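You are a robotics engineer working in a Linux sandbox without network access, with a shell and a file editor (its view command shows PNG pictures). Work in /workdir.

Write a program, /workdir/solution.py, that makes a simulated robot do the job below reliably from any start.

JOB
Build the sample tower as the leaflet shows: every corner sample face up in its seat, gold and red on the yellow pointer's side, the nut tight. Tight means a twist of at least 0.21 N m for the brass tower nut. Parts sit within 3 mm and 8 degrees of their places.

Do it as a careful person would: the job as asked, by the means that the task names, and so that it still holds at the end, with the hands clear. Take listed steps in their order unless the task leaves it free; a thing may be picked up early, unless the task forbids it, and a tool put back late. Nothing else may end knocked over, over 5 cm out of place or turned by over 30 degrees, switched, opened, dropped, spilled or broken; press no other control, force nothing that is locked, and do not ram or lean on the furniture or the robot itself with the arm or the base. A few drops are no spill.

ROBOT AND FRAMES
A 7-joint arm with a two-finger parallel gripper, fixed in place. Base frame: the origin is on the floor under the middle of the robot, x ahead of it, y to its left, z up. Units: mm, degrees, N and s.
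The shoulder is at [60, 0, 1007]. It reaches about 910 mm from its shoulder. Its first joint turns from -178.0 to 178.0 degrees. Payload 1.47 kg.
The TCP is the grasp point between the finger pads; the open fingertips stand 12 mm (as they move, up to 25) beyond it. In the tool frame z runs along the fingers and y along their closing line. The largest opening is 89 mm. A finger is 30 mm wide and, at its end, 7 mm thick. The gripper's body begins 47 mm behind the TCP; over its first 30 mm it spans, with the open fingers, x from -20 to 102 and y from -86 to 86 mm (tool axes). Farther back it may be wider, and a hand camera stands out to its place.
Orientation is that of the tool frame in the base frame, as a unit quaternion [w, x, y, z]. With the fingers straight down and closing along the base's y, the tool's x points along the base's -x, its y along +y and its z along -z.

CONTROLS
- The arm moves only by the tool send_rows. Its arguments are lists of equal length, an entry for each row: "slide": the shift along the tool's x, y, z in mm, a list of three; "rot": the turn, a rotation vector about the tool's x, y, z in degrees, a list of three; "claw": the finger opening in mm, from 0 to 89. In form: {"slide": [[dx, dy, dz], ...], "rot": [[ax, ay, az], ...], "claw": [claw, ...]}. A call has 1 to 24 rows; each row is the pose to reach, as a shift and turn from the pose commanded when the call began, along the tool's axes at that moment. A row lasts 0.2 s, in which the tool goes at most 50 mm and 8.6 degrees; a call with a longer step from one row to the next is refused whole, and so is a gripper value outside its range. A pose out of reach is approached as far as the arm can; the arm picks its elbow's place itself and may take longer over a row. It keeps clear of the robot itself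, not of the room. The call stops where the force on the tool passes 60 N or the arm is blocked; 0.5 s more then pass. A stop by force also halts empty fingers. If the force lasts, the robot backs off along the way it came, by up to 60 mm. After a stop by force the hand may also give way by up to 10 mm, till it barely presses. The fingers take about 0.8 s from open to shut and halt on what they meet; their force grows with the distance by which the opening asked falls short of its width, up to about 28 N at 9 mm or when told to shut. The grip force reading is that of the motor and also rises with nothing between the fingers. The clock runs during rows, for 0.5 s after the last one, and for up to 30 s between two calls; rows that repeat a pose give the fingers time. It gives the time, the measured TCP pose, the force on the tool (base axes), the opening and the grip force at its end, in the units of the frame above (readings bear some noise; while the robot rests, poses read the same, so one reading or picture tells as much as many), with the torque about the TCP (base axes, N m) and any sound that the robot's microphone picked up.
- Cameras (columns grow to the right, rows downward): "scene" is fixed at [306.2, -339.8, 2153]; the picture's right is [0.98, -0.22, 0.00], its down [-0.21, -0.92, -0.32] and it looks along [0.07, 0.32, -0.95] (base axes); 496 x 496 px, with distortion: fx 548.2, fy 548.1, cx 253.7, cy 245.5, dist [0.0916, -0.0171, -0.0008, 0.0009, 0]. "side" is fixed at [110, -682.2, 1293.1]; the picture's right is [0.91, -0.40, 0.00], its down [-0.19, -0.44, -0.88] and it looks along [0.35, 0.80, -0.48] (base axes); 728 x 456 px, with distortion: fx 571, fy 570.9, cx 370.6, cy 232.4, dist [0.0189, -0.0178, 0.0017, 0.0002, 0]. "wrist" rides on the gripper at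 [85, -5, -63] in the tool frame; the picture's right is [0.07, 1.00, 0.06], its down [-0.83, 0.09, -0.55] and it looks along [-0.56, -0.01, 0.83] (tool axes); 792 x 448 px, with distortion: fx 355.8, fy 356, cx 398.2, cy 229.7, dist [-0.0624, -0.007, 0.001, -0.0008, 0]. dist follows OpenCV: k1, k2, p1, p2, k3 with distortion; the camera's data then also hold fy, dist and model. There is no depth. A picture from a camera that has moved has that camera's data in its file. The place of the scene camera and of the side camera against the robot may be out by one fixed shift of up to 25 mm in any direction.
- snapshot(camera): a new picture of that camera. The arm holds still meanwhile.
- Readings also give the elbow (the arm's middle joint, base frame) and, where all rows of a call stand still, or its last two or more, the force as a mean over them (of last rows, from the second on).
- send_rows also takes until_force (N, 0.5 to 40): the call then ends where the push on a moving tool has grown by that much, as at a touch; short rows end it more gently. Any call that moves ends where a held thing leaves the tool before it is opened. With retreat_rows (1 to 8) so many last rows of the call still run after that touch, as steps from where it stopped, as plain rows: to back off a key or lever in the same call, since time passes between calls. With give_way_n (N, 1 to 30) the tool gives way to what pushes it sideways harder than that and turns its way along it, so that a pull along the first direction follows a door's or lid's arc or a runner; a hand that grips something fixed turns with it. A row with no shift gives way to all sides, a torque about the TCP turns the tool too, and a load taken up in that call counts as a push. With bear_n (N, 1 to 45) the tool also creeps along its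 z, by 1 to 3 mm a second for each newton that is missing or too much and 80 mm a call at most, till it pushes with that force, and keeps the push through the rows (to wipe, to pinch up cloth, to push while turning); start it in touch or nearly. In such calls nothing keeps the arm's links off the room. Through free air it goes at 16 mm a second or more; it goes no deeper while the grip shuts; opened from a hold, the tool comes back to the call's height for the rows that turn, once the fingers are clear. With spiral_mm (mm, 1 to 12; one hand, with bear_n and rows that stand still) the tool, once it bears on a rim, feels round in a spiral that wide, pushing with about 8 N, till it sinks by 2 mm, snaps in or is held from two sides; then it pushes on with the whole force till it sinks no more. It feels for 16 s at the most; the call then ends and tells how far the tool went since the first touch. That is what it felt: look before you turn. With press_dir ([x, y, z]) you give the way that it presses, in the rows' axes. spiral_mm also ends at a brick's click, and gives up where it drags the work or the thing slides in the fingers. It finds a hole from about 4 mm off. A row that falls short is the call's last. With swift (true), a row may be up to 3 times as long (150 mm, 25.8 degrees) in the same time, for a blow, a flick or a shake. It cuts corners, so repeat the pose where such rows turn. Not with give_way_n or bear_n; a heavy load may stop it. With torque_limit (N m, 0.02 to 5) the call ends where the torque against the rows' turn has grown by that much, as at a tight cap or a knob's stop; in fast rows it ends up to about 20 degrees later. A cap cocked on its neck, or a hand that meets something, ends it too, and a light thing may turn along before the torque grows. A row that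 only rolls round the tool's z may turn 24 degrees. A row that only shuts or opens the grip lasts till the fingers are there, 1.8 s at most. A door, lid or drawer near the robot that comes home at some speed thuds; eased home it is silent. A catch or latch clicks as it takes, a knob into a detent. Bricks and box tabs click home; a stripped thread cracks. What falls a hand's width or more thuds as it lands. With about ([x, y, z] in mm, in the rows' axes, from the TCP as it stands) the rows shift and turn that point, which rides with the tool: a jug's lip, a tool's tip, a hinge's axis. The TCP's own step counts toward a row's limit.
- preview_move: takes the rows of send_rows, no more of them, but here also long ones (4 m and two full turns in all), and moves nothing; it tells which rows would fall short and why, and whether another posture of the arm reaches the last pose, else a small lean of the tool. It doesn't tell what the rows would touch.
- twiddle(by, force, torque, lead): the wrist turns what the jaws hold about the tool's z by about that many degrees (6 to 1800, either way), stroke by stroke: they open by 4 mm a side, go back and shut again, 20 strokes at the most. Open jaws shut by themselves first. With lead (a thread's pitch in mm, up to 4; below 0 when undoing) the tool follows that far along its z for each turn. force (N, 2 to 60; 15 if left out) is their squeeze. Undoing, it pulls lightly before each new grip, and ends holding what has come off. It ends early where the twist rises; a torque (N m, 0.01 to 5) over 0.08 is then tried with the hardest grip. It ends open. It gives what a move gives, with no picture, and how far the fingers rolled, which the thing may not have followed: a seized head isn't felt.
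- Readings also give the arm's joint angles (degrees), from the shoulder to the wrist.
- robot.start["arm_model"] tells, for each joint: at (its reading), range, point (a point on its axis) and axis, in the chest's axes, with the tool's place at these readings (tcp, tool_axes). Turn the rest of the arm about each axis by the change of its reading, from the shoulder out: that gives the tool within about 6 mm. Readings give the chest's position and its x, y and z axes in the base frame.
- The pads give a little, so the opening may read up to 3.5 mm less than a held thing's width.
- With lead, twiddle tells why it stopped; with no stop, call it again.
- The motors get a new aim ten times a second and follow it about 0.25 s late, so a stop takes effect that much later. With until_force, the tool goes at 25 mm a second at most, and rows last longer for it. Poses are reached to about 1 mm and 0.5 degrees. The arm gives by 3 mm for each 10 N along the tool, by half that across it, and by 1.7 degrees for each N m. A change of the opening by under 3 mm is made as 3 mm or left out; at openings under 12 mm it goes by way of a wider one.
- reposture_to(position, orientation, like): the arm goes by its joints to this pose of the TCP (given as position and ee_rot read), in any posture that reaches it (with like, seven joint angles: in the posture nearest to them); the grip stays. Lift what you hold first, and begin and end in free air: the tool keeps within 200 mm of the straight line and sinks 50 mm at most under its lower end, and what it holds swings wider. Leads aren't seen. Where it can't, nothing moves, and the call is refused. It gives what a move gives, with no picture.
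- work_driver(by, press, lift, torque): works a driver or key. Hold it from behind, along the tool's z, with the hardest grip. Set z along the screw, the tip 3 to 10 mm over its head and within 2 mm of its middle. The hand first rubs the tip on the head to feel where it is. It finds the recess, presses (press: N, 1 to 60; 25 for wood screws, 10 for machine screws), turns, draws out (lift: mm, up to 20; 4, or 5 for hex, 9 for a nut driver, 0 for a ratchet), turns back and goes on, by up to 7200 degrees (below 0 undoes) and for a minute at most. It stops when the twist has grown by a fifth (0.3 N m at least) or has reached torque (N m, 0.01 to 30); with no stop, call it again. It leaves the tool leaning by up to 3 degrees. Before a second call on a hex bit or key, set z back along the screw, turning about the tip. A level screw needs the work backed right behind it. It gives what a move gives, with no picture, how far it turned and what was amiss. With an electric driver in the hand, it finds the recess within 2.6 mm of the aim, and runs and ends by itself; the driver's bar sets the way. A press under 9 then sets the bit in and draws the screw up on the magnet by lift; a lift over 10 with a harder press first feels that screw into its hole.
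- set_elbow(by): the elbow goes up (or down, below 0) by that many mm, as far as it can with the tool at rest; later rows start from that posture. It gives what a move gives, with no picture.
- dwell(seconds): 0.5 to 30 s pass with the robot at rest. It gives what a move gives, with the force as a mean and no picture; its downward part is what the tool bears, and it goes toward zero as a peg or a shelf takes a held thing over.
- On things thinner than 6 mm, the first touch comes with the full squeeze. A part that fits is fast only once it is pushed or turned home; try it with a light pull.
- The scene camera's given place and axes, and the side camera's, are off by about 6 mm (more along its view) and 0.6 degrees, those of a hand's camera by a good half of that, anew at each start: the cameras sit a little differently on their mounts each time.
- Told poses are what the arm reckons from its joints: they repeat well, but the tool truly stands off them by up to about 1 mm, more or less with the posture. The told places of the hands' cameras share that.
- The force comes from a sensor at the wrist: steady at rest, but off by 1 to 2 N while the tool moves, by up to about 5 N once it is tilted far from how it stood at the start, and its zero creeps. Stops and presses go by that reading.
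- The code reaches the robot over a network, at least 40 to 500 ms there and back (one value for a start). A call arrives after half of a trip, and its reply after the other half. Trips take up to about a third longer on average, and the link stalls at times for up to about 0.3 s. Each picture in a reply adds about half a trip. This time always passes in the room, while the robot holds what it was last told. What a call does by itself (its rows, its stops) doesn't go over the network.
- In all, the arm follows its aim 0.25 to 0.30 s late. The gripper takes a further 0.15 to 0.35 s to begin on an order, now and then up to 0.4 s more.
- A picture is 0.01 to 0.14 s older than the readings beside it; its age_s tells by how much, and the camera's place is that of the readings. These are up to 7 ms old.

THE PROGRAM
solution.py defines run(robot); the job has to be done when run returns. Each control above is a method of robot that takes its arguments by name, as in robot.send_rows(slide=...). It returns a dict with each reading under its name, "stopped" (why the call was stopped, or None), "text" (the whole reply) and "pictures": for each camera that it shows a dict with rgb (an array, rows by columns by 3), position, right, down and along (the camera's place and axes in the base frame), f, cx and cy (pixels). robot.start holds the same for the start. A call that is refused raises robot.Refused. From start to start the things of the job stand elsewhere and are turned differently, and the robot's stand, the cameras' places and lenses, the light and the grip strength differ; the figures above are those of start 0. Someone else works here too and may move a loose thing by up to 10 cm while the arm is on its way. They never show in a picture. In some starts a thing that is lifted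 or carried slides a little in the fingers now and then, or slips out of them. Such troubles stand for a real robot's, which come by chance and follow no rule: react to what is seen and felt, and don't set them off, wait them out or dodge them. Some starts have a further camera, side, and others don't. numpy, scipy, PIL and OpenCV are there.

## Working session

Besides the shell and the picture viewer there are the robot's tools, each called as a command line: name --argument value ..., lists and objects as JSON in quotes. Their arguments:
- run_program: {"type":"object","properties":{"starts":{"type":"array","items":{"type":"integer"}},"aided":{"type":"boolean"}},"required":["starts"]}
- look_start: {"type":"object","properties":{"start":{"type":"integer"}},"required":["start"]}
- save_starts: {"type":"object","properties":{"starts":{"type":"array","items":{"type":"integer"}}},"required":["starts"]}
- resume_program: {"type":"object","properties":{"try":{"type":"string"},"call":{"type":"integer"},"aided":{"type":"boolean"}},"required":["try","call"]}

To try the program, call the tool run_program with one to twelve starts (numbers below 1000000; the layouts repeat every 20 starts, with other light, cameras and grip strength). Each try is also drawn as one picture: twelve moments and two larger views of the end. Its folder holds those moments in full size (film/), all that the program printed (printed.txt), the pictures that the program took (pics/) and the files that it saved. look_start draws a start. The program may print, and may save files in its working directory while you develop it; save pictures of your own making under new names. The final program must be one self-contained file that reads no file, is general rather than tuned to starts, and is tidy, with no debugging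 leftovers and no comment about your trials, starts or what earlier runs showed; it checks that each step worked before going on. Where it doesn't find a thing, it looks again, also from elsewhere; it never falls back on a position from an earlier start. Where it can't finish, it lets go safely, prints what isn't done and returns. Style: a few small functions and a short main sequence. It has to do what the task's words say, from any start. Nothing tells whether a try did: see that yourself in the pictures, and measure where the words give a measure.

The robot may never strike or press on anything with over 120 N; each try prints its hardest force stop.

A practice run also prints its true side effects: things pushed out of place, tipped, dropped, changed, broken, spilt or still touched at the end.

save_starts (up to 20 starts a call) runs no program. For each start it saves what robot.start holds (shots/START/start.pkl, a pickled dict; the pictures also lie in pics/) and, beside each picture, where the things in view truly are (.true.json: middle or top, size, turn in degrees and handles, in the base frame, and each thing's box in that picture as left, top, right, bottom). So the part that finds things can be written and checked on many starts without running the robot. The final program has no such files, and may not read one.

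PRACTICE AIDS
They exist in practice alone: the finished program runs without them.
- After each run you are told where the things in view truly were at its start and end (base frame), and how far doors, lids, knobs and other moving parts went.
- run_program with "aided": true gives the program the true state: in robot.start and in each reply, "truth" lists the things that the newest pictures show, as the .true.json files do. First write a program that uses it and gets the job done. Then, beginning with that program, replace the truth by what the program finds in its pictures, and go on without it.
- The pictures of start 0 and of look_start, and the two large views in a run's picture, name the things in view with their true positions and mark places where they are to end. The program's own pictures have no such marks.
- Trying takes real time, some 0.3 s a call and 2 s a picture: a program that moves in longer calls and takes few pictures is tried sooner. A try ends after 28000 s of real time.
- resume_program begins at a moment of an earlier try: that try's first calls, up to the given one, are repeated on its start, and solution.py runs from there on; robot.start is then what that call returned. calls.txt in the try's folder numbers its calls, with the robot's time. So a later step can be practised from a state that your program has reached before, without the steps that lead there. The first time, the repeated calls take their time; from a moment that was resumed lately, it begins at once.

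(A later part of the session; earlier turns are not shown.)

```bash
cd /workdir && wc -l src/*.py && cat src/i_task.py
```

```text
   88 src/a_geom.py
   79 src/b_shape.py
   78 src/c_parts.py
  162 src/d_view.py
  431 src/e_find.py
  168 src/f_arm.py
  137 src/g_plan.py
  276 src/h_bench.py
  443 src/i_task.py
 1862 total
# ---------------------------------------------------------------- picking up and putting down

def pick(bench, part, grasp):
    """Takes a last look at a part from just above it, grips it and lifts it."""
    arm, (way_in, *way_out) = bench.arm, grasp.way
    room = Planner(bench, part).room(grasp.start @ grasp.hold, grasp.width + 6)
    bench.travel(shift(*way_in) @ grasp.start @ grasp.hold, min(89, grasp.width + np.clip(3 + room, 6, 14)))
    others = [thing for thing in bench.loose + bench.tower if 0 < np.linalg.norm(thing.middle - part.middle) < 150]
    view = arm.look()
    seen = refit(Thing(part.kind, grasp.start), [view], (0.8, 0.8, 0.4, 0, 0, 0.8), screens=others)
    say('  pre', six(inv(grasp.start @ grasp.hold) @ seen.pose @ grasp.hold), seen.score, 'room', room, keep('pre', [view], [seen]))  #D
    if seen.score < max(0.62 - 0.09 * bench.setbacks, 0.44) or apart(seen.pose, grasp.start)[0] > 4:
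        raise Trouble(f"the {part.kind.name} is no longer where it was")
    hand = seen.pose @ grasp.hold
    reply = arm.move(hand, until_force=5)
    say('  down', reply['stopped'], six(inv(hand) @ arm.pose), arm.joints.round())  #D
    if apart(arm.pose, hand)[0] > 3:
        raise Trouble(f"the fingers met something beside the {part.kind.name}")
    arm.follow([arm.pose if reply["stopped"] else hand] * 3, 0)
    if abs(arm.opening - grasp.width) > 4:
        raise Trouble(f"the fingers did not close on the {part.kind.name}")
    bench.loose.remove(part)
    bench.held = Thing(part.kind, inv(arm.pose) @ seen.pose)
    bench.grasp = grasp._replace(hold=inv(bench.held.pose))
    for pose in [shift(*step) @ arm.pose for step in way_out]:
        if arm.move(pose, step=13)["stopped"] or not holding(bench):
            raise Trouble(f"the {part.kind.name} was not lifted")


def holding(bench):
    return bench.held is not None and bench.arm.opening > bench.grasp.width - 5


def in_hand(bench, view):
    """Measures how the held part sits in the fingers, and returns it as it stands in the room."""
    arm, kind = bench.arm, bench.held.kind
    part = Thing(kind, arm.pose @ inv(bench.grasp.hold))
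    frame = shift(*apply(arm.pose, Z * fingertip(arm.opening))) @ turn(Z * split(arm.pose)[0])
    spread = np.array((0.8, 0.6, 3, 0.7, 2, 0.7) if kind.period else (0.2, 0.6, 3, 0.3, 0.5, 0))
    seen = refit(part, [view], spread, frame)
    if seen.score < 0.65:
        wide = refit(refit(part, [view], (2, 0.6, 4, 1, 8, 1), frame), [view], spread, frame)
        seen = wide if wide.score > seen.score + 0.2 else seen
    d = six(inv(frame) @ seen.pose @ inv(part.pose) @ frame)  #D
    say('! slid ' + kind.name if np.abs(d).max() > 2.5 else '  inhand', d, seen.score, arm.opening, keep('inhand', [view], [seen]))  #D
    if not holding(bench) or seen.score < 0.4:
        raise Trouble(f"the {kind.name} does not sit in the fingers")
    bench.held.pose = inv(arm.pose) @ seen.pose
    return seen


def lower(bench, goal, past, force=5):
    """Takes the held part toward a pose and a little past it, till it barely touches; returns the way left."""
    arm, aim = bench.arm, raised(goal, -past) @ inv(bench.held.pose)
    stopped = arm.move(aim, until_force=force)["stopped"]
    say('  lower', bool(stopped), six(inv(goal) @ arm.pose @ bench.held.pose), arm.force)  #D
    give = (arm.pose - aim)[:3, 3]
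    if past > 0 and not stopped and give[2] > 1:    # a part let go under pressure can jolt the tower
        arm.move(shift(*give) @ arm.pose)
        say('  unload', give, six(inv(goal) @ arm.pose @ bench.held.pose), arm.force)  #D
    if not holding(bench):
        raise Trouble(f"the {bench.held.kind.name} slipped out")
    return (arm.pose @ bench.held.pose - goal)[2, 3]


def feel_for_hole(arm, width):
    """Presses the held part down lightly and feels round till it sinks."""
    p = arm.pose  #D
    arm.follow([arm.pose] * 2, bear_n=8, spiral_mm=width, press_dir=(-arm.pose[2, :3]).tolist())
    say('! spiral', arm.reply['stopped'], (arm.pose - p)[:3, 3], arm.force)  #D


def release(bench, gap, aside=0.0):
    """Eases the grip, opens it by a gap while the hand steps aside along the closing line, and withdraws."""
    arm = bench.arm
    hand, width = arm.pose, max(arm.opening, bench.grasp.width)
    arm.follow([hand] * 3, width)
    arm.follow([hand @ shift(y=aside)] * 4, min(89, width + gap))
    bench.held = None
    arm.move(raised(arm.pose, 15) @ shift(z=-25), step=12)


def put_down(bench, pose):
    """Sets the held part down on the table."""
    kind = bench.held.kind
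    bench.travel(raised(pose, 30) @ inv(bench.held.pose))
    lower(bench, pose, 10)
    bench.loose.append(Thing(kind, bench.arm.pose @ bench.held.pose, 0.8))
    release(bench, 8)


def plan(bench, planner, part):
    """The best grasp that takes a part straight to the tower."""
    goals = places(bench, part.kind)
    drop = 40 if part.kind.form == "sample" else (above_rod(bench, goals[0], 32) - goals[0])[2, 3]
    return planner.best(planner.takes(part, goals[0], LEANS[part.kind.form]), goals, drop)


def free_poses(bench, part, rest):
    """Poses in which a part could rest so on the table, clear of all else; the handiest first."""
    kind, (attitude, period) = part.kind, rest
    others = [thing.points for thing in bench.loose + bench.tower if thing is not part]
    standing = np.vstack(others + [bench.clutter])[::2]
    spots = bench.table.flat_spots(kind.radius, bench.tower[0].pose[2, 3])
    room = cKDTree(standing[:, :2]).query(spots[:, :2])[0]
    spots = spots[room > max(0.7 * kind.radius + 8, min(kind.radius + 30, 70))]
    reach = np.linalg.norm((spots - bench.arm.shoulder)[:, :2], axis=1)
    way = np.abs(reach - 500) + 0.3 * np.linalg.norm(spots - part.middle, axis=1)
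    for spot in spots[np.argsort(way + 80 * (spots[:, 2] != bench.table.level))[:60]]:
        for angle in range(0, period or 1, 15 if kind.form == "tier" else 45):
            pose = shift(*spot) @ turn(Z * angle) @ attitude
            if clearance(pose, kind.box, standing * (1, 1, 0) + Z * spot[2]) > 7:
                yield pose


def plan_regrasp(bench, planner, part):
    """A grasp that sets a part down where, or how, it can be taken better; its cost includes the step after."""
    def onward(moved):
        cost = plan(bench, planner, moved).cost
        for attitude, _ in moved.kind.rests:
            if cost > 10 and 45 < tilt(moved.pose) - tilt(attitude) < 135:
                spot = shift(*moved.middle[:2], bench.table.level)
                poses = [spot @ turn(Z * angle) @ attitude for angle in range(0, 360, 45)]
                turning = planner.best(planner.takes(moved, poses[0], REGRASP_LEANS), poses, 30)
                cost = min(cost, tilt(moved.pose) / 9 + turning.cost)
        return cost

    best = Grasp(np.inf)
    for rest in part.kind.rests if tilt(part.pose) > 45 else part.kind.rests[:1]:
        takes, least = planner.takes(part, rest[0], REGRASP_LEANS)[:20], tilt(rest[0]) / 9
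        for tried, pose in enumerate(free_poses(bench, part, rest) if takes else ()):
            grasp = planner.best(takes, [pose], 30)
            if grasp.cost + least < best.cost:
                grasp = grasp._replace(cost=grasp.cost + onward(Thing(part.kind, pose)))
                best = min(best, grasp, key=lambda way: way.cost)
            if best.cost < takes[0].cost + least + 1.5 + 0.2 * tried:
                break
    return best


def move_tower_aside(bench, part):
    """Slides the tower clear of a part that has fallen beside it, easing its weight by the rod."""
    arm, foot, planner = bench.arm, bench.tower[0], Planner(bench)
    away, others = (foot.middle - part.middle) * (1, 1, 0), [thing.points for thing in bench.loose if thing is not part]
    standing = cKDTree(np.vstack(others + [bench.clutter, arm.shoulder])[:, :2])
    steps = [np.r_[way, 0] for radius in range(30, 131, 20) for way in circle(radius) if way @ away[:2] > -10 * radius]
    steps = [step for step in steps if bench.table.covers(foot.points + step, bench.table.lane).all()
             and standing.query((foot.middle + step)[:2])[0] > 125]
    heights = [(thing.pose - foot.pose)[2, 3] + thing.kind.height + 2 for thing in bench.tower[1:]]
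    height = max(heights + [ROD_SHOULDER * foot.kind.scale - 18])
    hands = [foot.pose @ hand_at(Z * (height + fingertip(10)), angle) for angle in range(0, 360, 90)]

    def cost(way):
        step, hand = way
        return (planner.passage(hand, 30, [30 * Z, step, step + 30 * Z]) + 2 * abs(unit(step) @ hand[:3, 0])
                + 0.1 * max(0, 190 - np.linalg.norm(away + step))
                + 0.1 * max(80, abs(arm.polar(shift(*step) @ hand)[1] - 500)))

    if not steps:
        raise Trouble(f"there is no room to take the {part.kind.name}")
    step, hand = min(itertools.product(steps, hands), key=cost)
    say('! tower aside', step, cost((step, hand)), len(steps))  #D
    bench.travel(raised(hand, 30), 30)
    if arm.move(hand, until_force=5)["stopped"]:
        raise Trouble("the fingers met something beside the rod")
    arm.follow([hand] * 3, 0)
    arm.follow([shift(*share * step + 5 * Z) @ hand for share in np.linspace(0, 1, 20)] + [shift(*step) @ hand] * 3)
    say('  carry', (arm.pose - hand)[:3, 3], arm.force, arm.torque, arm.opening)  #D
    arm.follow([arm.pose] * 3, 30)
    arm.move(raised(arm.pose, 50))
    for thing in bench.tower:
        thing.pose = shift(*step) @ thing.pose
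    bench.measure_tower()


# ---------------------------------------------------------------- building

def seat(kind, tier_pose, foot):
    """Where a sample belongs on its tier."""
    quarters = round(bearing((inv(tier_pose) @ foot.pose)[:2, 0]) / 90)
    way_out = (TIERS[kind.size][0] - 3.37 - SAMPLES[kind.size][0] / 2) * kind.scale
    return tier_pose @ turn(Z * (90 * quarters + SEAT_TURNS[kind.colour])) @ shift(way_out, way_out, PLATE * kind.scale)


def places(bench, kind):
    """The equally good poses that a part may have on the tower."""
    foot = bench.tower[0]
    if kind.form == "sample":
        return [levelled(Thing(kind, seat(kind, top_floor(bench.tower)[0].pose, foot))).pose]
    height = FOOT_TOP * kind.scale + sum(t.kind.height for t in bench.tower[1:] if t.kind.form != "sample")
    return [foot.pose @ shift(z=height) @ turn(Z * angle) for angle in range(90, 450, kind.period or 15)]


def above_rod(bench, goal, gap):
    foot = bench.tower[0]
    return raised(goal, foot.pose[2, 3] + foot.kind.height + gap - goal[2, 3])


def aim_at_rod(bench, goal):
    """Brings the held part just over the rod's top; returns its place on the tower as seen from there."""
    bench.travel(above_rod(bench, goal, 32) @ inv(bench.held.pose))
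    view = bench.arm.look()
    part = in_hand(bench, view)
    if part.kind.form != "tier":    # a tier hides the tower
        move, support = tower_move(bench.tower, [view], (0.7, 0.7, 0.3, 0, 0, 0.2), screens=[part])
        say('  rod', (move @ goal - goal)[:3, 3], support, keep('rod', [view], bench.tower[:1] + top_floor(bench.tower)))  #D
        if support < 0.45:
            raise Trouble("the tower is no longer where it was")
        goal = move @ goal
    lower(bench, above_rod(bench, goal, 4), 0)
    return goal


def thread(bench):
    """Slides the held part down the rod, feeling for the hole if it stays stuck, and lets it go at the bottom."""
    arm, kind, goal, left = bench.arm, bench.held.kind, aim_at_rod(bench, bench.grasp.goal), np.inf
    for _ in range(7):
        before, left = left, lower(bench, goal, 2, 6)
        if left < 12 and (left > 2.5 or kind.form == "tier"):
            view = arm.look()
            part = in_hand(bench, view)
            left = (part.pose - goal)[2, 3]
            rod = refit(bench.tower[0], [view], (1, 1, 0.3, 0, 0, 0.2), screens=[part] + bench.tower[1:])
            say('  on rod', rod.score, keep('onrod', [view], [rod]))  #D
            if kind.form == "tier" and rod.score < 0.3:
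                raise Trouble(f"the {kind.name} missed the rod")
        if left < 2.5:
            release(bench, 10)
            return
        if left > before - 2:
            feel_for_hole(arm, 4)
    raise Trouble(f"the {kind.name} does not go down the rod")


def lay(bench):
    """Lowers the held sample into its seat, measured anew on the way down."""
    arm, kind, (tier, *placed) = bench.arm, bench.held.kind, top_floor(bench.tower)
    bench.travel(raised(bench.grasp.goal, 40) @ inv(bench.held.pose))
    for attempt in range(4):
        view = arm.look()
        seen = refit(tier, [view], (1, 1, 0.3, 0.4, 0.4, 1), screens=[in_hand(bench, view), bench.tower[0]] + placed)
        goal = seat(kind, seen.pose, bench.tower[0]) @ shift(-0.3, -0.3)    # the inner stop has the wider chamfer
        say('  tier', six(inv(bench.grasp.goal) @ goal), seen.score, keep('tier', [view], [seen]))  #D
        if seen.score < 0.5:
            raise Trouble("the tower is no longer where it was")
        on_fence = FENCE_TOP * kind.scale + 1 - apply(inv(bench.held.pose), Z * fingertip(arm.opening))[2]
        if attempt and lower(bench, raised(goal, np.clip(on_fence, 0, 3)), 0.7) < 1.4 + 0.6 * attempt:
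            release(bench, 3.6, np.sign((goal - seen.pose)[:3, 3] @ arm.pose[:3, 1]))    # away from the next sample
            return
        lower(bench, goal, -9)
    raise Trouble(f"the {kind.name} does not go into its seat")


def start_nut(bench):
    """Presses the held nut onto the stud and turns it, till a light pull shows that the thread has caught."""
    arm = bench.arm
    goal = min(places(bench, bench.held.kind), key=lambda pose: abs(arm.polar(pose @ bench.grasp.hold)[3] - 75))
    for attempt in range(3):
        lower(bench, aim_at_rod(bench, goal), -4)
        if attempt:
            feel_for_hole(arm, 3)
        arm.follow([arm.pose @ turn(Z * max(0, 15 * k)) for k in range(-5, 13)], bear_n=5)
        hand = arm.pose
        say('  started', hand[:3, 3], arm.force, arm.joints, arm.reply['stopped'])  #D
        arm.move(raised(hand, 14), step=1.5, until_force=9)
        say('  pull', (arm.pose - hand)[:3, 3], arm.force, arm.reply['stopped'])  #D
        if (arm.pose - hand)[2, 3] < 2.5:
            return
    raise Trouble("the nut does not catch on its thread")


def nut_grip(bench):
    """Where the TCP holds the nut once it is down, the fingertips clear of the header."""
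    return apply(places(bench, bench.kit["nut"])[0], Z * (4.5 + fingertip(bench.grasp.width)))


def run_down(bench):
    """Spins the nut down its thread with a light grip, till it stops at the first stroke."""
    arm = bench.arm
    for _ in range(7):
        lead = np.clip((arm.pose[2, 3] - nut_grip(bench)[2]) / 2.5, 0.1, PITCH)    # a call makes about 2.5 turns
        reply = arm.order("twiddle", by=1800, force=8, torque=0.07, lead=float(lead))
        say('  twiddle', reply.get('fingers rolled'), reply['stopped'], arm.pose[:3, 3], arm.force)  #D
        if arm.opening < 20:
            break
        if reply["stopped"] and abs(reply["fingers rolled"]) < 60:
            return
    raise Trouble("the nut does not run down")


def twist(bench, steps, torque, push):
    """Turns the nut on in small steps while pressing the tower onto the table; tells whether it felt tight."""
    arm = bench.arm
    azimuth, _, _, heading = arm.polar(arm.pose)[:4]
    hand = hand_at(nut_grip(bench), azimuth + np.clip(wrap(heading + arm.joints[6]) - arm.joints[6], -120, 120))
    arm.follow(arm.arc(arm.pose, raised(hand, 8)), 45)
    arm.move(hand)
    arm.follow([hand] * 4, 0)
    rows = [arm.pose @ turn(Z * max(0, 2 * k)) for k in range(-3, steps + 1)]
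    reply = arm.follow(rows, bear_n=push, torque_limit=torque)
    say('  tighten', torque, push, reply['stopped'], six(inv(hand) @ arm.pose), arm.force, '%.2f' % arm.torque[2], arm.opening)  #D
    gripped = abs(arm.opening - bench.grasp.width) < 4
    felt = gripped and ("torque" in (reply["stopped"] or "") or arm.torque[2] > TIGHT + 0.035)
    arm.follow([arm.pose] * 3, 45)
    arm.move(raised(arm.pose, 15))
    return felt


def screw(bench):
    """Puts the held nut on the stud, runs it down and twists it tight, pressing harder if the tower turns along."""
    arm, kind = bench.arm, bench.held.kind
    start_nut(bench)
    bench.held, felt, turned = None, 0, 0.0
    run_down(bench)
    arm.move(raised(arm.pose, 15), 45)
    for _ in range(10):
        nut = Thing(kind, places(bench, kind)[0])
        move, _ = tower_move(bench.tower, [arm.look()], (1.5, 1.5, 0.3, 0, 0, 5), screens=[nut])
        say('  turned', six(inv(bench.tower[0].pose) @ move @ bench.tower[0].pose), _)  #D
        for thing in bench.tower:
            thing.pose = move @ thing.pose
        turned += abs(rotvec(move)[2])
        if felt == 2 or turned > 18:
            break
        felt += twist(bench, 6 if felt or turned > 2 else 10, TIGHT + 0.09 + 0.03 * felt, min(4.5 + turned, 12))
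        bench.tight = felt > 0


def install(bench, kind):
    """Takes a part to the tower, first setting it down afresh as often as that is needed."""
    for _ in range(6):
        part = bench.locate(kind)
        planner = Planner(bench, part)
        grasp = plan(bench, planner, part)
        detour = plan_regrasp(bench, planner, part) if grasp.cost > 7 else Grasp(np.inf)
        say('  plan', grasp.cost, grasp.width, detour.cost)  #D
        if grasp.cost < min(detour.cost + 4, 30):
            pick(bench, part, grasp)
            return {"sample": lay, "nut": screw}.get(kind.form, thread)(bench)
        low = part.middle[2] < bench.table.level + 30
        beside = low and np.linalg.norm(part.middle - bench.tower[0].pose[:3, 3]) < 175
        if detour.cost < (36 if beside else 50):
            say('! regrasp', kind.name, tilt(part.pose), tilt(detour.goal), detour.goal[:3, 3], detour.way[-1])  #D
            pick(bench, part, detour)
            put_down(bench, detour.goal)
        elif beside:
            move_tower_aside(bench, part)
        else:
            break
    raise Trouble(f"there is no way to take the {kind.name}")


def back_off(bench):
    """Puts back what the hand still holds, or else notes where it was lost, and withdraws."""
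    arm = bench.arm
    arm.order("dwell", seconds=1.0)
    if holding(bench):
        try:
            put_down(bench, shift(*bench.grasp.way[-1][:2]) @ bench.grasp.start)
        except Trouble:
            arm.order("dwell", seconds=1.0)
    if holding(bench):
        arm.move(raised(arm.pose, -300), until_force=4)
    if bench.held:
        below = np.r_[apply(arm.pose, bench.held.middle)[:2], bench.table.level]
        bench.held, bench.lost_at = None, [below] + [tier.middle for tier in top_floor(bench.tower)[:1]]
    arm.follow([arm.pose] * 3, min(89, arm.opening + 6))
    bench.stand_back()


def check(bench, kind, least, count=2):
    """Counts a part to the tower if it is seen in its place, with at least that share of its outline."""
    part = Thing(kind, places(bench, kind)[0])
    views = bench.measure_tower(count, [part])
    if kind.form == "sample":
        tier, *placed = top_floor(bench.tower)
        tier.pose = refit(tier, views, (0.7, 0.7, 0.5, 1, 1, 1.5), screens=bench.tower[:1] + placed + [part]).pose
        part.pose = seat(kind, tier.pose, bench.tower[0])
        say('  tier on foot', six(inv(bench.tower[0].pose) @ tier.pose), 'colour', *[top.overlap(part, top.uncovered(placed))[0] for top in bench.tops(views, part.pose[2, 3])])  #D
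    if kind.form == "nut":    # its rounded top looks a little higher than the model's
        header = bench.tower[-1]
        part.pose[2, 3] = header.pose[2, 3] + header.kind.height + 1
    seen = refit(part, views, (1.5, 1.5, 2, 2, 2, 2), screens=bench.tower)
    if kind.form == "sample" and (seen.pose - part.pose)[2, 3] < -1.5:    # it cannot lie below its seat
        seen = refit(part, views, (1.5, 1.5, 0.3, 0.3, 0.3, 2), screens=bench.tower)
    say('  CHECK', six(inv(part.pose) @ seen.pose), seen.score, least, keep('check', views[:1], [seen]))  #D
    in_place = seen.score > least and kind.alike(part.pose, seen.pose, 2.5, 4.5)
    if in_place and kind.form == "sample":
        x, y, z = apply(inv(part.pose), seen.pose[:3, 3])
        colour = max(top.overlap(part, top.uncovered(placed))[0] for top in bench.tops(views, part.pose[2, 3]))
        in_place = colour > 0.25 and max(x, y) + z / 2 < 1.6 + 0.2 * bench.setbacks    # else it rides on the fence
    if in_place:
        bench.tower.append(seen)
    elif seen.score > least and count < 4:
        say('! second look', kind.name)  #D
        return check(bench, kind, least, 4)
    bench.lost_at = [] if in_place else bench.lost_at + [seen.middle]
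    return in_place


def insist(step, *arguments):
    """Does a step, beginning it anew up to twice after a mishap."""
    for _ in range(2):
        try:
            return step(*arguments)
        except Trouble as trouble:
            print("Once more:", trouble)
            say('! again', step.__name__)  #D
    return step(*arguments)


def add(bench, kind):
    """Adds a part to the tower, trying again after a mishap."""
    for attempt in range(7):
        bench.setbacks = attempt
        try:
            install(bench, kind)
            least = 0.5
        except Trouble as trouble:
            print(f"Trouble with the {kind.name}: {trouble}")
            say('!', bench.arm.reply['t'], kind.name, ':', str(trouble)[:70], bench.arm.pose[:3, 3].round(), bench.arm.opening)  #D
            insist(back_off, bench)
            least = 0.68
        if insist(check, bench, kind, least):
            return
        say('! not in place' * (least < .6))  #D
    raise Trouble(f"the {kind.name} could not be put in its place")


def run(robot):
    bench = Bench(robot)
    STATE['bench'] = bench  #D
    try:
        insist(bench.survey)
        insist(bench.measure_tower, 3)
        while bench.needed:
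            add(bench, bench.needed[0])
        bench.stand_back()
    except Trouble as trouble:
        print("Stopped:", trouble)
        bench.arm.move(raised(bench.arm.pose, 40), min(89, bench.arm.opening + 6), until_force=10)
    undone = [kind.name for kind in bench.needed] + ["tightening the nut"] * (not bench.tight)
    print("Not done: " + ", ".join(undone) if undone else "The tower is built and the nut is tight.")
```

```bash
cd /workdir && cat src/f_arm.py src/h_bench.py
```

```text
# ---------------------------------------------------------------- the arm

WRIST = 247.0          # from the TCP back to the wrist
WRIST_OFFSET = 76.0    # from there across to the forearm's end
REACH = 645.0          # from the shoulder to the forearm's end
ASTRAY = 14.0          # the most by which a long move may miss


def split(pose):
    """A tool pose's heading, and its lean as a rotation vector in the heading's axes."""
    lean = swing(Z, -pose[:3, 2])
    heading = bearing((turn(-lean) @ pose)[:3, 0])
    return heading, apply(turn(-Z * heading), lean)


def between(a, b, share):
    pose = a @ turn(rotvec(inv(a) @ b) * share)
    pose[:3, 3] += (b - a)[:3, 3] * share
    return pose


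def line(start, end, step=40.0):
    distance, angle = apart(start, end)
    count = int(max(distance / step, angle / 7.2)) + 1
    return [between(start, end, k / count) for k in range(1, count + 1)]


class Arm:
    """The robot, commanded by poses in the base frame."""

    def __init__(self, robot):
        self.robot = robot
        self.model = {key: np.array(value) for key, value in robot.start["arm_model"].items()}
        self.chest = np.array(robot.start["chest position"])
        self.shoulder = self.chest + self.model["point"][0]
        self.mount_error = np.zeros(6)
        self.claw = min(89.0, robot.start["gripper_width"])
        self.note(robot.start)
        self.mount = inv(self.pose) @ self.look().told

    def note(self, reply):
        w, *v = reply["ee_rot"]
        angle = 2 * np.degrees(np.arctan2(np.linalg.norm(v), w))
        self.pose = shift(*reply["position"]) @ turn(unit(np.array(v)) * angle)
        self.force = np.array(reply["ft_force"])  #D
        self.joints, self.torque = np.array(reply["joint angles"]), np.array(reply["torque"])
        self.opening, self.reply = reply["gripper_width"], reply
        return reply

    def order(self, control, **arguments):
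        try:
            return self.note(getattr(self.robot, control)(**arguments))
        except self.robot.Refused as refusal:
            raise Trouble(f"the robot refused a move ({refusal})") from None

    def look(self):
        picture = self.robot.snapshot(camera="wrist")["pictures"]["wrist"]
        return View(picture, self.pose, self.opening, self.mount_error)

    def forward(self, joints):
        """The tool's pose, and the joints' axes and places, at these joint angles."""
        pose, axes, points = shift(*self.chest), [], []
        for axis, point, angle in zip(self.model["axis"], self.model["point"], joints - self.model["at"]):
            axes.append(pose[:3, :3] @ axis)
            points.append(apply(pose, point))
            pose = pose @ shift(*point) @ turn(axis * angle) @ shift(*-point)
        pose = pose @ shift(*self.model["tcp"])
        pose[:3, :3] = pose[:3, :3] @ self.model["tool_axes"].T
        return pose, np.array(axes), np.array(points)

    def stretch(self, pose):
        x, y, z = apply(inv(pose), self.shoulder)
        return np.hypot(z + WRIST, np.hypot(x, y) - WRIST_OFFSET)

    def drawn_in(self, pose):
        """The pose, brought nearer at the same height if it is beyond easy reach."""
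        inward = unit((self.shoulder - apply(pose, -WRIST * Z)) * (1, 1, 0))
        return shift(*inward * 1.2 * max(0, self.stretch(pose) - REACH + 10)) @ pose

    def solve(self, pose, joints, free):
        """Joint angles that reach the pose with the least change of the free joints, or None."""
        joints = np.array(joints, float)
        for _ in range(30):
            at, axes, points = self.forward(joints)
            miss = np.r_[(pose - at)[:3, 3] / 300, np.radians(rotvec(pose @ inv(at)))]
            if np.abs(miss).max() < 2e-3:
                return wrap(joints)
            rates = np.c_[np.cross(axes, at[:3, 3] - points) / 300, axes][free]
            step = np.degrees(rates @ np.linalg.solve(rates.T @ rates + 1e-4 * np.eye(6), miss))
            joints[free] += step * min(1, 25 / np.abs(step).max())
        return None

    def posture(self, pose):
        """Joint angles that reach the pose with the elbow straight up, or None."""
        if not 170 < self.stretch(pose) < REACH:
            return None
        azimuth, _, _, heading = self.polar(pose)[:4]
        return self.solve(pose, [azimuth, 15, 0, 95, 0, 70, -heading], [0, 1, 3, 4, 5, 6])

    def forearm_room(self, joints, points):
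        """How far the forearm's line passes from the highest of the points."""
        forearm = np.linspace(*self.forward(joints)[2][[3, 5]], 12)
        return np.linalg.norm(forearm - points[points[:, 2].argmax()], axis=1).min() if len(points) else np.inf

    def upright_for(self, poses, obstacles):
        """Through how many of the poses the arm can go before its elbow swings too far aside.

        It may swing less near the rod, and where it leans back toward the robot's post.
        """
        joints = self.joints
        for count, pose in enumerate(poses):
            joints, upright = self.solve(pose, joints, slice(7)), self.posture(pose)
            if joints is None:
                return count
            leeway = min(self.forearm_room(joints, obstacles) - 85, 1.5 * (joints[1] + 55))
            if upright is not None and np.abs(joints - upright)[:3].max() > np.clip(leeway, 12, 40):
                return count
        return len(poses)

    def polar(self, pose):
        """A pose as the wrist's azimuth and radius, the TCP's height, heading against azimuth, and lean."""
        wrist = apply(pose, -WRIST * Z) - self.shoulder
        heading, lean = split(pose)
        return np.r_[bearing(wrist), np.hypot(*wrist[:2]), pose[2, 3], wrap(heading - bearing(wrist)), lean]

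    def unpolar(self, polar):
        azimuth, radius, height, heading = polar[:4]
        pose = shift(*self.shoulder) @ turn(Z * azimuth) @ shift(radius) @ turn(Z * heading) @ turn(polar[4:])
        pose = pose @ FINGERS_DOWN @ shift(z=WRIST)
        pose[2, 3] = height
        return pose

    def arc(self, start, end, turned_by=1.0):
        """Rows that swing round the shoulder, keep the last joint in range and have turned by that share of the way."""
        def poses(shares):
            return [self.unpolar(a + (b - a) * np.r_[[s] * 3, [min(1, s / turned_by)] * 4]) for s in shares]

        a, b = self.polar(start), self.polar(end)
        for polar, joints in ((a, self.joints), (b, self.posture(end))):
            if joints is not None:
                polar[3] = wrap(polar[3] + joints[6]) - joints[6]
        shares = np.linspace(0, 1, 21)
        rows = np.cumsum([0] + [max(np.divide(apart(*pair), (40, 7))) for pair in itertools.pairwise(poses(shares))])
        return poses(np.interp(np.linspace(0, rows[-1], int(rows[-1]) + 2)[1:], rows, shares))

    def follow(self, poses, claw=None, **options):
        self.claw = self.claw if claw is None else float(claw)
        while True:
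            poses = line(self.pose, poses[0], 48) + poses[1:]
            rows = [inv(self.pose) @ pose for pose in poses[:24]]
            reply = self.order("send_rows", slide=[row[:3, 3].tolist() for row in rows],
                               rot=[rotvec(row).tolist() for row in rows], claw=[self.claw] * len(rows), **options)
            if reply["stopped"] or len(poses) <= 24 or max(apart(self.pose, poses[23])) > ASTRAY:
                return reply
            poses = poses[24:]

    def move(self, end, claw=None, step=40.0, **options):
        return self.follow(line(self.pose, end, step), claw, **options)

    def straighten(self):
        """Brings the elbow back on top, in steps so small that the tool hardly stirs."""
        upright, position, orientation = self.posture(self.pose), self.reply["position"], self.reply["ee_rot"]
        if upright is not None and abs(upright - self.joints)[6] < 150:
            for joints in np.linspace(self.joints, upright, 2 + int(np.abs(upright - self.joints)[:3].max() / 21))[1:]:
                with contextlib.suppress(Trouble):    # a refused step is left out
                    self.order("reposture_to", position=position, orientation=orientation, like=joints.tolist())


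# ---------------------------------------------------------------- the bench: what stands where

# lookouts as azimuth and radius; the sides from which to look closely as the hand's heading, lean and squint
LOOKOUTS = ((78, 500), (55, 640), (45, 440), (25, 620), (15, 420), (-5, 600), (-15, 440), (-45, 420))
SIDES = ((-60, 0, 0), (60, 0, 0), (0, 0, 0), (-110, 0, 0), (110, 0, 0),
         (0, -15, 23), (0, -15, -23), (0, -30, 23), (0, -30, -23))
MORE_SIDES = ((-155, 0, 0), (155, 0, 0), (-85, 15, 0), (85, 15, 0), (-135, 15, 0), (135, 15, 0),
              (0, -45, 23), (0, -45, -23), (0, -60, 23), (0, -60, -23))


def top_floor(tower):
    """The top tier and what is on it."""
    tiers = [k for k, thing in enumerate(tower) if thing.kind.form == "tier"]
    return tower[tiers[-1]:] if tiers else []


def upon(point, tier):
    """Whether a point could be the middle of something that lies on this tier."""
    x, y, z = apply(inv(tier.pose), point)
    return z > PLATE + 3 and np.hypot(x, y) < TIERS["large"][0] * 1.5


def tower_move(tower, views, spread, start=np.eye(4), screens=()):
    """How the tower has moved from where it is believed to be, and how well that fits the views."""
    tower = [Thing(thing.kind, start @ thing.pose) for thing in tower]
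    frame = shift(*tower[0].pose[:3, 3])
    move, support = refit_together(tower[:1] + top_floor(tower), views, spread, frame, tower + list(screens))
    return move @ start, support


class Bench:
    """The arm, the loose parts, the tower so far, and the part in the hand (posed in the tool's frame)."""

    def __init__(self, robot):
        self.arm, self.table, self.kit = Arm(robot), None, make_kit(1.015)
        self.loose, self.doubtful, self.tower, self.lost_at = [], [], [], []
        self.held, self.grasp, self.setbacks, self.tight = None, None, 0, False
        self.clutter = self.ledge = np.zeros((0, 3))

    @property
    def needed(self):
        return [self.kit[name] for name in STEPS[len(self.tower[1:]):]]

    def obstacles(self, without=None):
        return np.vstack([thing.points for thing in self.loose + self.tower if thing is not without] + [self.ledge])

    # ---- moving about

    def route(self, goal, opening):
        """Poses that lead over a goal, clear of the parts and the rod; a held part stays low till near the tower."""
        def safe_height(pose):
            for height in np.arange(0, 300, 15) + (min(pose[2, 3], low) if self.held else pose[2, 3]):
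                hand = arm.drawn_in(raised(pose, height - pose[2, 3]))
                if clearance(hand, boxes, obstacles) > 19 and clearance(hand, boxes, self.clutter) > leeway:
                    break
            return height

        arm, obstacles, boxes = self.arm, self.obstacles()[::3], hand_boxes(opening)
        if self.held:
            boxes = np.r_[boxes, [(self.held.points.min(0), self.held.points.max(0))]]
        if self.tower and not (self.held and self.held.kind.form == "sample"):
            berth = np.mgrid[-100:101:25, -100:101:25, 15:191:25].reshape(3, -1).T * self.tower[0].kind.scale
            obstacles = np.r_[obstacles, apply(self.tower[0].pose, berth[np.hypot(*berth.T[:2]) < 105])]
        low = min(arm.pose[2, 3], goal[2, 3])
        leeway = min(15, *(clearance(pose, boxes, self.clutter) for pose in (arm.pose, goal))) - 10
        poses = [arm.pose] + arm.arc(arm.pose, goal, 0.6 if self.held else 1.0)
        heights = ndimage.maximum_filter1d([safe_height(pose) for pose in poses], 3)
        heights[[0, -1]] = np.maximum(heights[[0, -1]], (arm.pose[2, 3], goal[2, 3]))
        if self.held:
            near = [np.linalg.norm((pose - self.tower[0].pose)[:2, 3]) < 190 for pose in poses]
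            heights[near] = heights[near].max(initial=0)
        heights = np.minimum(np.maximum.accumulate(heights), np.maximum.accumulate(heights[::-1])[::-1])
        if self.held: say('  route', (heights - heights[0]).round().astype(int), heights[0] - arm.pose[2, 3], leeway)  #D
        return [arm.drawn_in(raised(pose, height - pose[2, 3])) for pose, height in zip(poses, heights)]

    def travel(self, goal, claw=None):
        """Goes over to a pose, keeping the elbow up, and comes down on it gently."""
        arm, way, obstacles = self.arm, self.route(goal, max(self.arm.opening, claw or 0)), self.obstacles()
        while way:
            count = max(1, arm.upright_for(way + [goal], obstacles))
            leg, way = way[:count], way[count:]
            rows = [row for a, b in itertools.pairwise([arm.pose] + leg) for row in line(a, b, 45)]
            stopped = arm.follow(rows, claw)["stopped"]
            if stopped or max(apart(arm.pose, leg[-1])) > ASTRAY:
                raise Trouble(f"the arm did not get where it should ({stopped})")
            if count == len(leg):
                arm.straighten()
        if max(apart(arm.pose, goal)) > 3:
            stopped = arm.follow(leg[-1:] + line(leg[-1], goal), until_force=10)["stopped"]
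        if stopped or max(apart(arm.pose, goal)) > 5:
            raise Trouble(f"the arm did not come down where it should ({stopped})")

    def go_to_lookout(self, azimuth, radius):
        self.travel(hand_at(self.arm.shoulder + apply(turn(Z * azimuth), (radius, 0, 78)), azimuth, -30), 89)

    def stand_back(self):
        self.go_to_lookout(bearing(self.arm.pose[:3, 3] - self.arm.shoulder), 470)

    # ---- looking

    def overview(self, offset=0):
        """Views of the whole table from high up."""
        views = []
        for azimuth, radius in LOOKOUTS:
            self.go_to_lookout(azimuth + offset, radius + 4 * abs(offset))
            views.append(self.arm.look())
        return views

    def viewpoints(self, point, sides, distance):
        """Free poses from which the camera faces a point, each as near to that distance as may be."""
        planner, poses = Planner(self), []
        for heading, lean, squint in sides:
            hand = hand_at((0, 0, 0), heading + bearing(point - self.arm.shoulder), lean)
            gaze = hand @ self.arm.mount @ turn(Y * squint)
            tries = (shift(*point - apply(gaze, Z * (distance + extra))) @ hand for extra in (0, 40, 80, 130))
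            poses += itertools.islice((p for p in tries if planner.cost(p, 89) < 1.5 and planner.room(p, 89) > 25), 1)
        return poses

    def look_from(self, poses):
        views, poses = [], sorted(poses, key=lambda pose: self.arm.polar(pose)[3] * np.sign(self.arm.joints[6]))
        for pose in poses:
            self.travel(pose, 89)
            views.append(self.arm.look())
        return views

    def views_of(self, point, count=2, distance=210):
        """Looks at a point from near by, and from sides as different as can be reached."""
        def hidden(pose):
            eye, ring = (pose @ self.arm.mount)[:3, 3], point + np.c_[circle(20, 8), [8] * 8]
            return np.mean(np.any([thing.hides(eye, ring) for thing in self.tower if thing.kind.size], 0))

        def merit(poses):
            rays = [(pose @ self.arm.mount)[:3, 3] - point for pose in poses]
            angle = min(np.linalg.norm(swing(*pair)) for pair in itertools.combinations(rays, 2))
            flaws = sum(0.1 * np.linalg.norm(ray) + 25 * (unit(ray)[2] > 0.97) for ray in rays)
            return min(angle, 45) - flaws - 60 * sum(map(hidden, poses))

        poses = self.viewpoints(point, SIDES, distance)
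        if sum(hidden(pose) < 0.3 for pose in poses) < count:
            poses += self.viewpoints(point, MORE_SIDES, distance)
        return self.look_from(max(itertools.combinations(poses, count), key=merit, default=poses))

    def tops(self, views, level=None):
        return [TopView(view, self.table, level) for view in views]

    def survey(self):
        """Finds the table, the foot and the parts, and calibrates the camera and the kit's size on a tier."""
        arm, views = self.arm, []
        for offset in (0, 10, -10):
            views += self.overview(offset)
            self.table = Table(views, arm.shoulder)
            tiers = find_things(self.tops(views), [self.kit[size + " tier"] for size in SIZES])
            if len(tiers) > 1:
                self.table.learn(views, tiers)
                foot = likeliest(top.foot_guess(self.kit["foot"]) for top in self.tops(views))
                if foot.score > 0.2:
                    break
        else:
            raise Trouble("the foot and the tiers were not found")
        self.loose, self.tower = tiers, [foot]
        self.clutter = self.table.clutter(self.tops(views), tiers + [foot])
        self.calibrate(min(tiers, key=lambda tier: abs(np.linalg.norm((tier.middle - arm.shoulder)[:2]) - 450)), views)
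        foot, *tiers = [refit(Thing(self.kit[t.kind.name], t.pose), views, (4, 4, 4, 0, 0, 3)) for t in [foot] + tiers]
        tops = self.tops(views)
        samples = find_things(tops[::-1], [kind for kind in self.needed if kind.form == "sample"], tiers + [foot])
        parts = find_things(tops, [kind for kind in self.needed if not kind.size], samples + tiers + [foot])
        self.loose, self.tower = tiers + parts + samples, [foot]
        self.clutter = self.table.clutter(tops, self.loose + self.tower)
        self.table.learn_mats([tiers + parts, samples], foot)
        say('found', len(self.loose), [(t.kind.name, round(float(t.score), 2)) for t in self.loose if t.score < .74], keep('survey', views, self.loose))  #D

    def calibrate(self, tier, far_views):
        views = [view for view in far_views if view.shows(tier.points).mean() > 0.7]
        poses = self.viewpoints(tier.middle, ((-120, 0, 0), (120, 0, 0), (0, -30, 20)), 250)
        poses += self.viewpoints(tier.middle, ((-90, -30, 0), (-60, 0, 0), (0, 0, -15), (60, 0, 0), (90, 20, 0)), 185)
        close = self.look_from(poses)
        error, seen, scale = self_calibrate(tier, views + close)
        say("cal", len(close), error, "%.3f" % scale, seen.score, 'f', close[0].focal[0], self.arm.mount[:3, 3], keep("cal", close, [seen]))  #D
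        self.arm.mount_error[:], self.kit, self.table.level = error, make_kit(scale), seen.pose[2, 3]
        self.scale = scale  #D

    def update(self, tops, lost):
        self.loose = find_things(tops, self.needed, self.tower + self.doubtful, self.loose, lost)

    def inspect(self, point, lost=None):
        """Looks closely round a point, on the table or on the top tier, and brings the map up to date there."""
        views, floor = self.views_of(point), top_floor(self.tower)
        if floor and upon(point, floor[0]):
            tops, kind = self.tops(views, floor[0].pose[2, 3] + PLATE), self.needed[0]
            there = [thing for thing in self.loose if coincide(thing, floor[0], 0.3)]
            found = find_things(tops, [kind], floor[1:], there, lost)
            found = [thing for thing in found if coincide(thing, floor[0], 0.3)]
            self.loose = found + [thing for thing in self.loose if thing not in there]
        else:
            tops, grid = self.tops(views), level_grid(point[:2] - 90, 60, 3.0, self.table.level - 1)
            self.update(tops, lost)
            votes = np.zeros(grid.shape[:2])
            for top in tops:
                votes += top.sample(top.uncovered(self.loose) * (0.3 - top.masks["table"]), grid)
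            self.ledge = grid[ndimage.binary_opening(votes > 0, iterations=2)]    # a mat stands above the bare top
        say(' inspect', point, len(self.loose), '/', len(self.needed), keep('inspect', views, self.loose))  #D

    def measure(self, kind):
        """Looks closely at the likeliest part of this kind on the map; returns it if it is there."""
        for _ in range(3):
            guesses = [thing for thing in self.loose if thing.kind is kind]
            if not guesses:
                break
            guess = max(guesses, key=lambda thing: thing.score - 0.001 * tilt(thing.pose))
            self.inspect(guess.middle, kind if tilt(guess.pose) > 45 else None)
            self.loose = [thing for thing in self.loose if thing is not guess]
            for thing in self.loose:
                if thing.kind is kind and np.linalg.norm(thing.middle - guess.middle) < 40:
                    say('! weak ' * bool(thing.score < .7) + kind.name, 'at', thing.pose[:3, 3], 'tilt', tilt(thing.pose), thing.score)  #D
                    return thing
            say('! not there', kind.name, guess.middle)  #D
        return None

    def search(self, kind):
        """Looks for a part where it was lost, then all over the table and round the tower; yields after each look."""
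        while self.lost_at:
            point = self.lost_at.pop(0)
            if sum(thing.kind is kind and thing.score > 0.7 for thing in self.loose) < self.needed.count(kind):
                self.inspect(point, kind)
        yield
        for offset in (-5, 5):
            for twin in [thing for thing in self.loose if thing.kind.colour == kind.colour and thing.kind is not kind]:
                yield self.inspect(twin.middle, kind)    # it may have been taken for another size
            say('! overview for', kind.name)  #D
            yield self.update(self.tops(self.overview(offset)), kind)
            for tier in top_floor(self.tower)[:1]:
                yield self.inspect(tier.middle + 6 * offset * Y, kind)
            for angle in range(0, 360, 120):
                yield self.inspect(apply(self.tower[0].pose @ turn(Z * (angle + 6 * offset)), (130, 0, 10)), kind)

    def locate(self, kind):
        """Finds a loose part of this kind; takes one that fits poorly only if there is no better."""
        self.doubtful = []
        for _ in self.search(kind):
            part = self.measure(kind)
            if part and part.score > 0.7:
                return part
            if part:
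                self.loose.remove(part)
                self.doubtful.append(part)
        self.loose, self.doubtful = self.loose + self.doubtful, []
        part = self.measure(kind)
        if not part:
            raise Trouble(f"the {kind.name} was not found")
        return part

    def measure_tower(self, count=2, newcomers=()):
        """Measures the tower, with or without these parts, searching for it if it has been moved; returns the views."""
        def best(views, spread, starts):
            moves = [tower_move(tower, views, spread, start) for tower in towers for start in starts]
            return max(moves, key=lambda move: move[1])

        towers = [self.tower + list(newcomers)] + [self.tower] * len(newcomers)
        for attempt in range(4):
            foot, top = towers[0][0].pose, towers[0][-1].pose
            views = self.views_of(apply(foot, Z * max(110, (top - foot)[2, 3])), count, 230 + 40 * attempt)
            move, support = best(views, (2, 2, 0.5 if towers[0][1:] else 2, 0, 0, 1.5), [np.eye(4)])
            supports = [best([view], (0.7, 0.7, 0.5, 0, 0, 0.3), [move])[1] for view in views]
            say('  tower', six(inv(foot) @ move @ foot), *supports, keep('tower', views, [Thing(t.kind, move @ t.pose) for t in self.tower[:1] + top_floor(towers[0])]))  #D
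            if min(supports) < 0.5:
                steps = range(-100, 101, 20)
                starts = [shift(x, y) for x in steps for y in steps if np.hypot(x, y) < 115]
                move, support = best(views[-1:], (8, 8, 0, 0, 0, 8), starts)
                say('! tower search', six(inv(foot) @ move @ foot), support)  #D
            for thing in towers[0] if support > 0.4 else ():
                thing.pose = move @ thing.pose
            if min(supports) >= 0.5:
                return views
        raise Trouble("the tower was not found")
```

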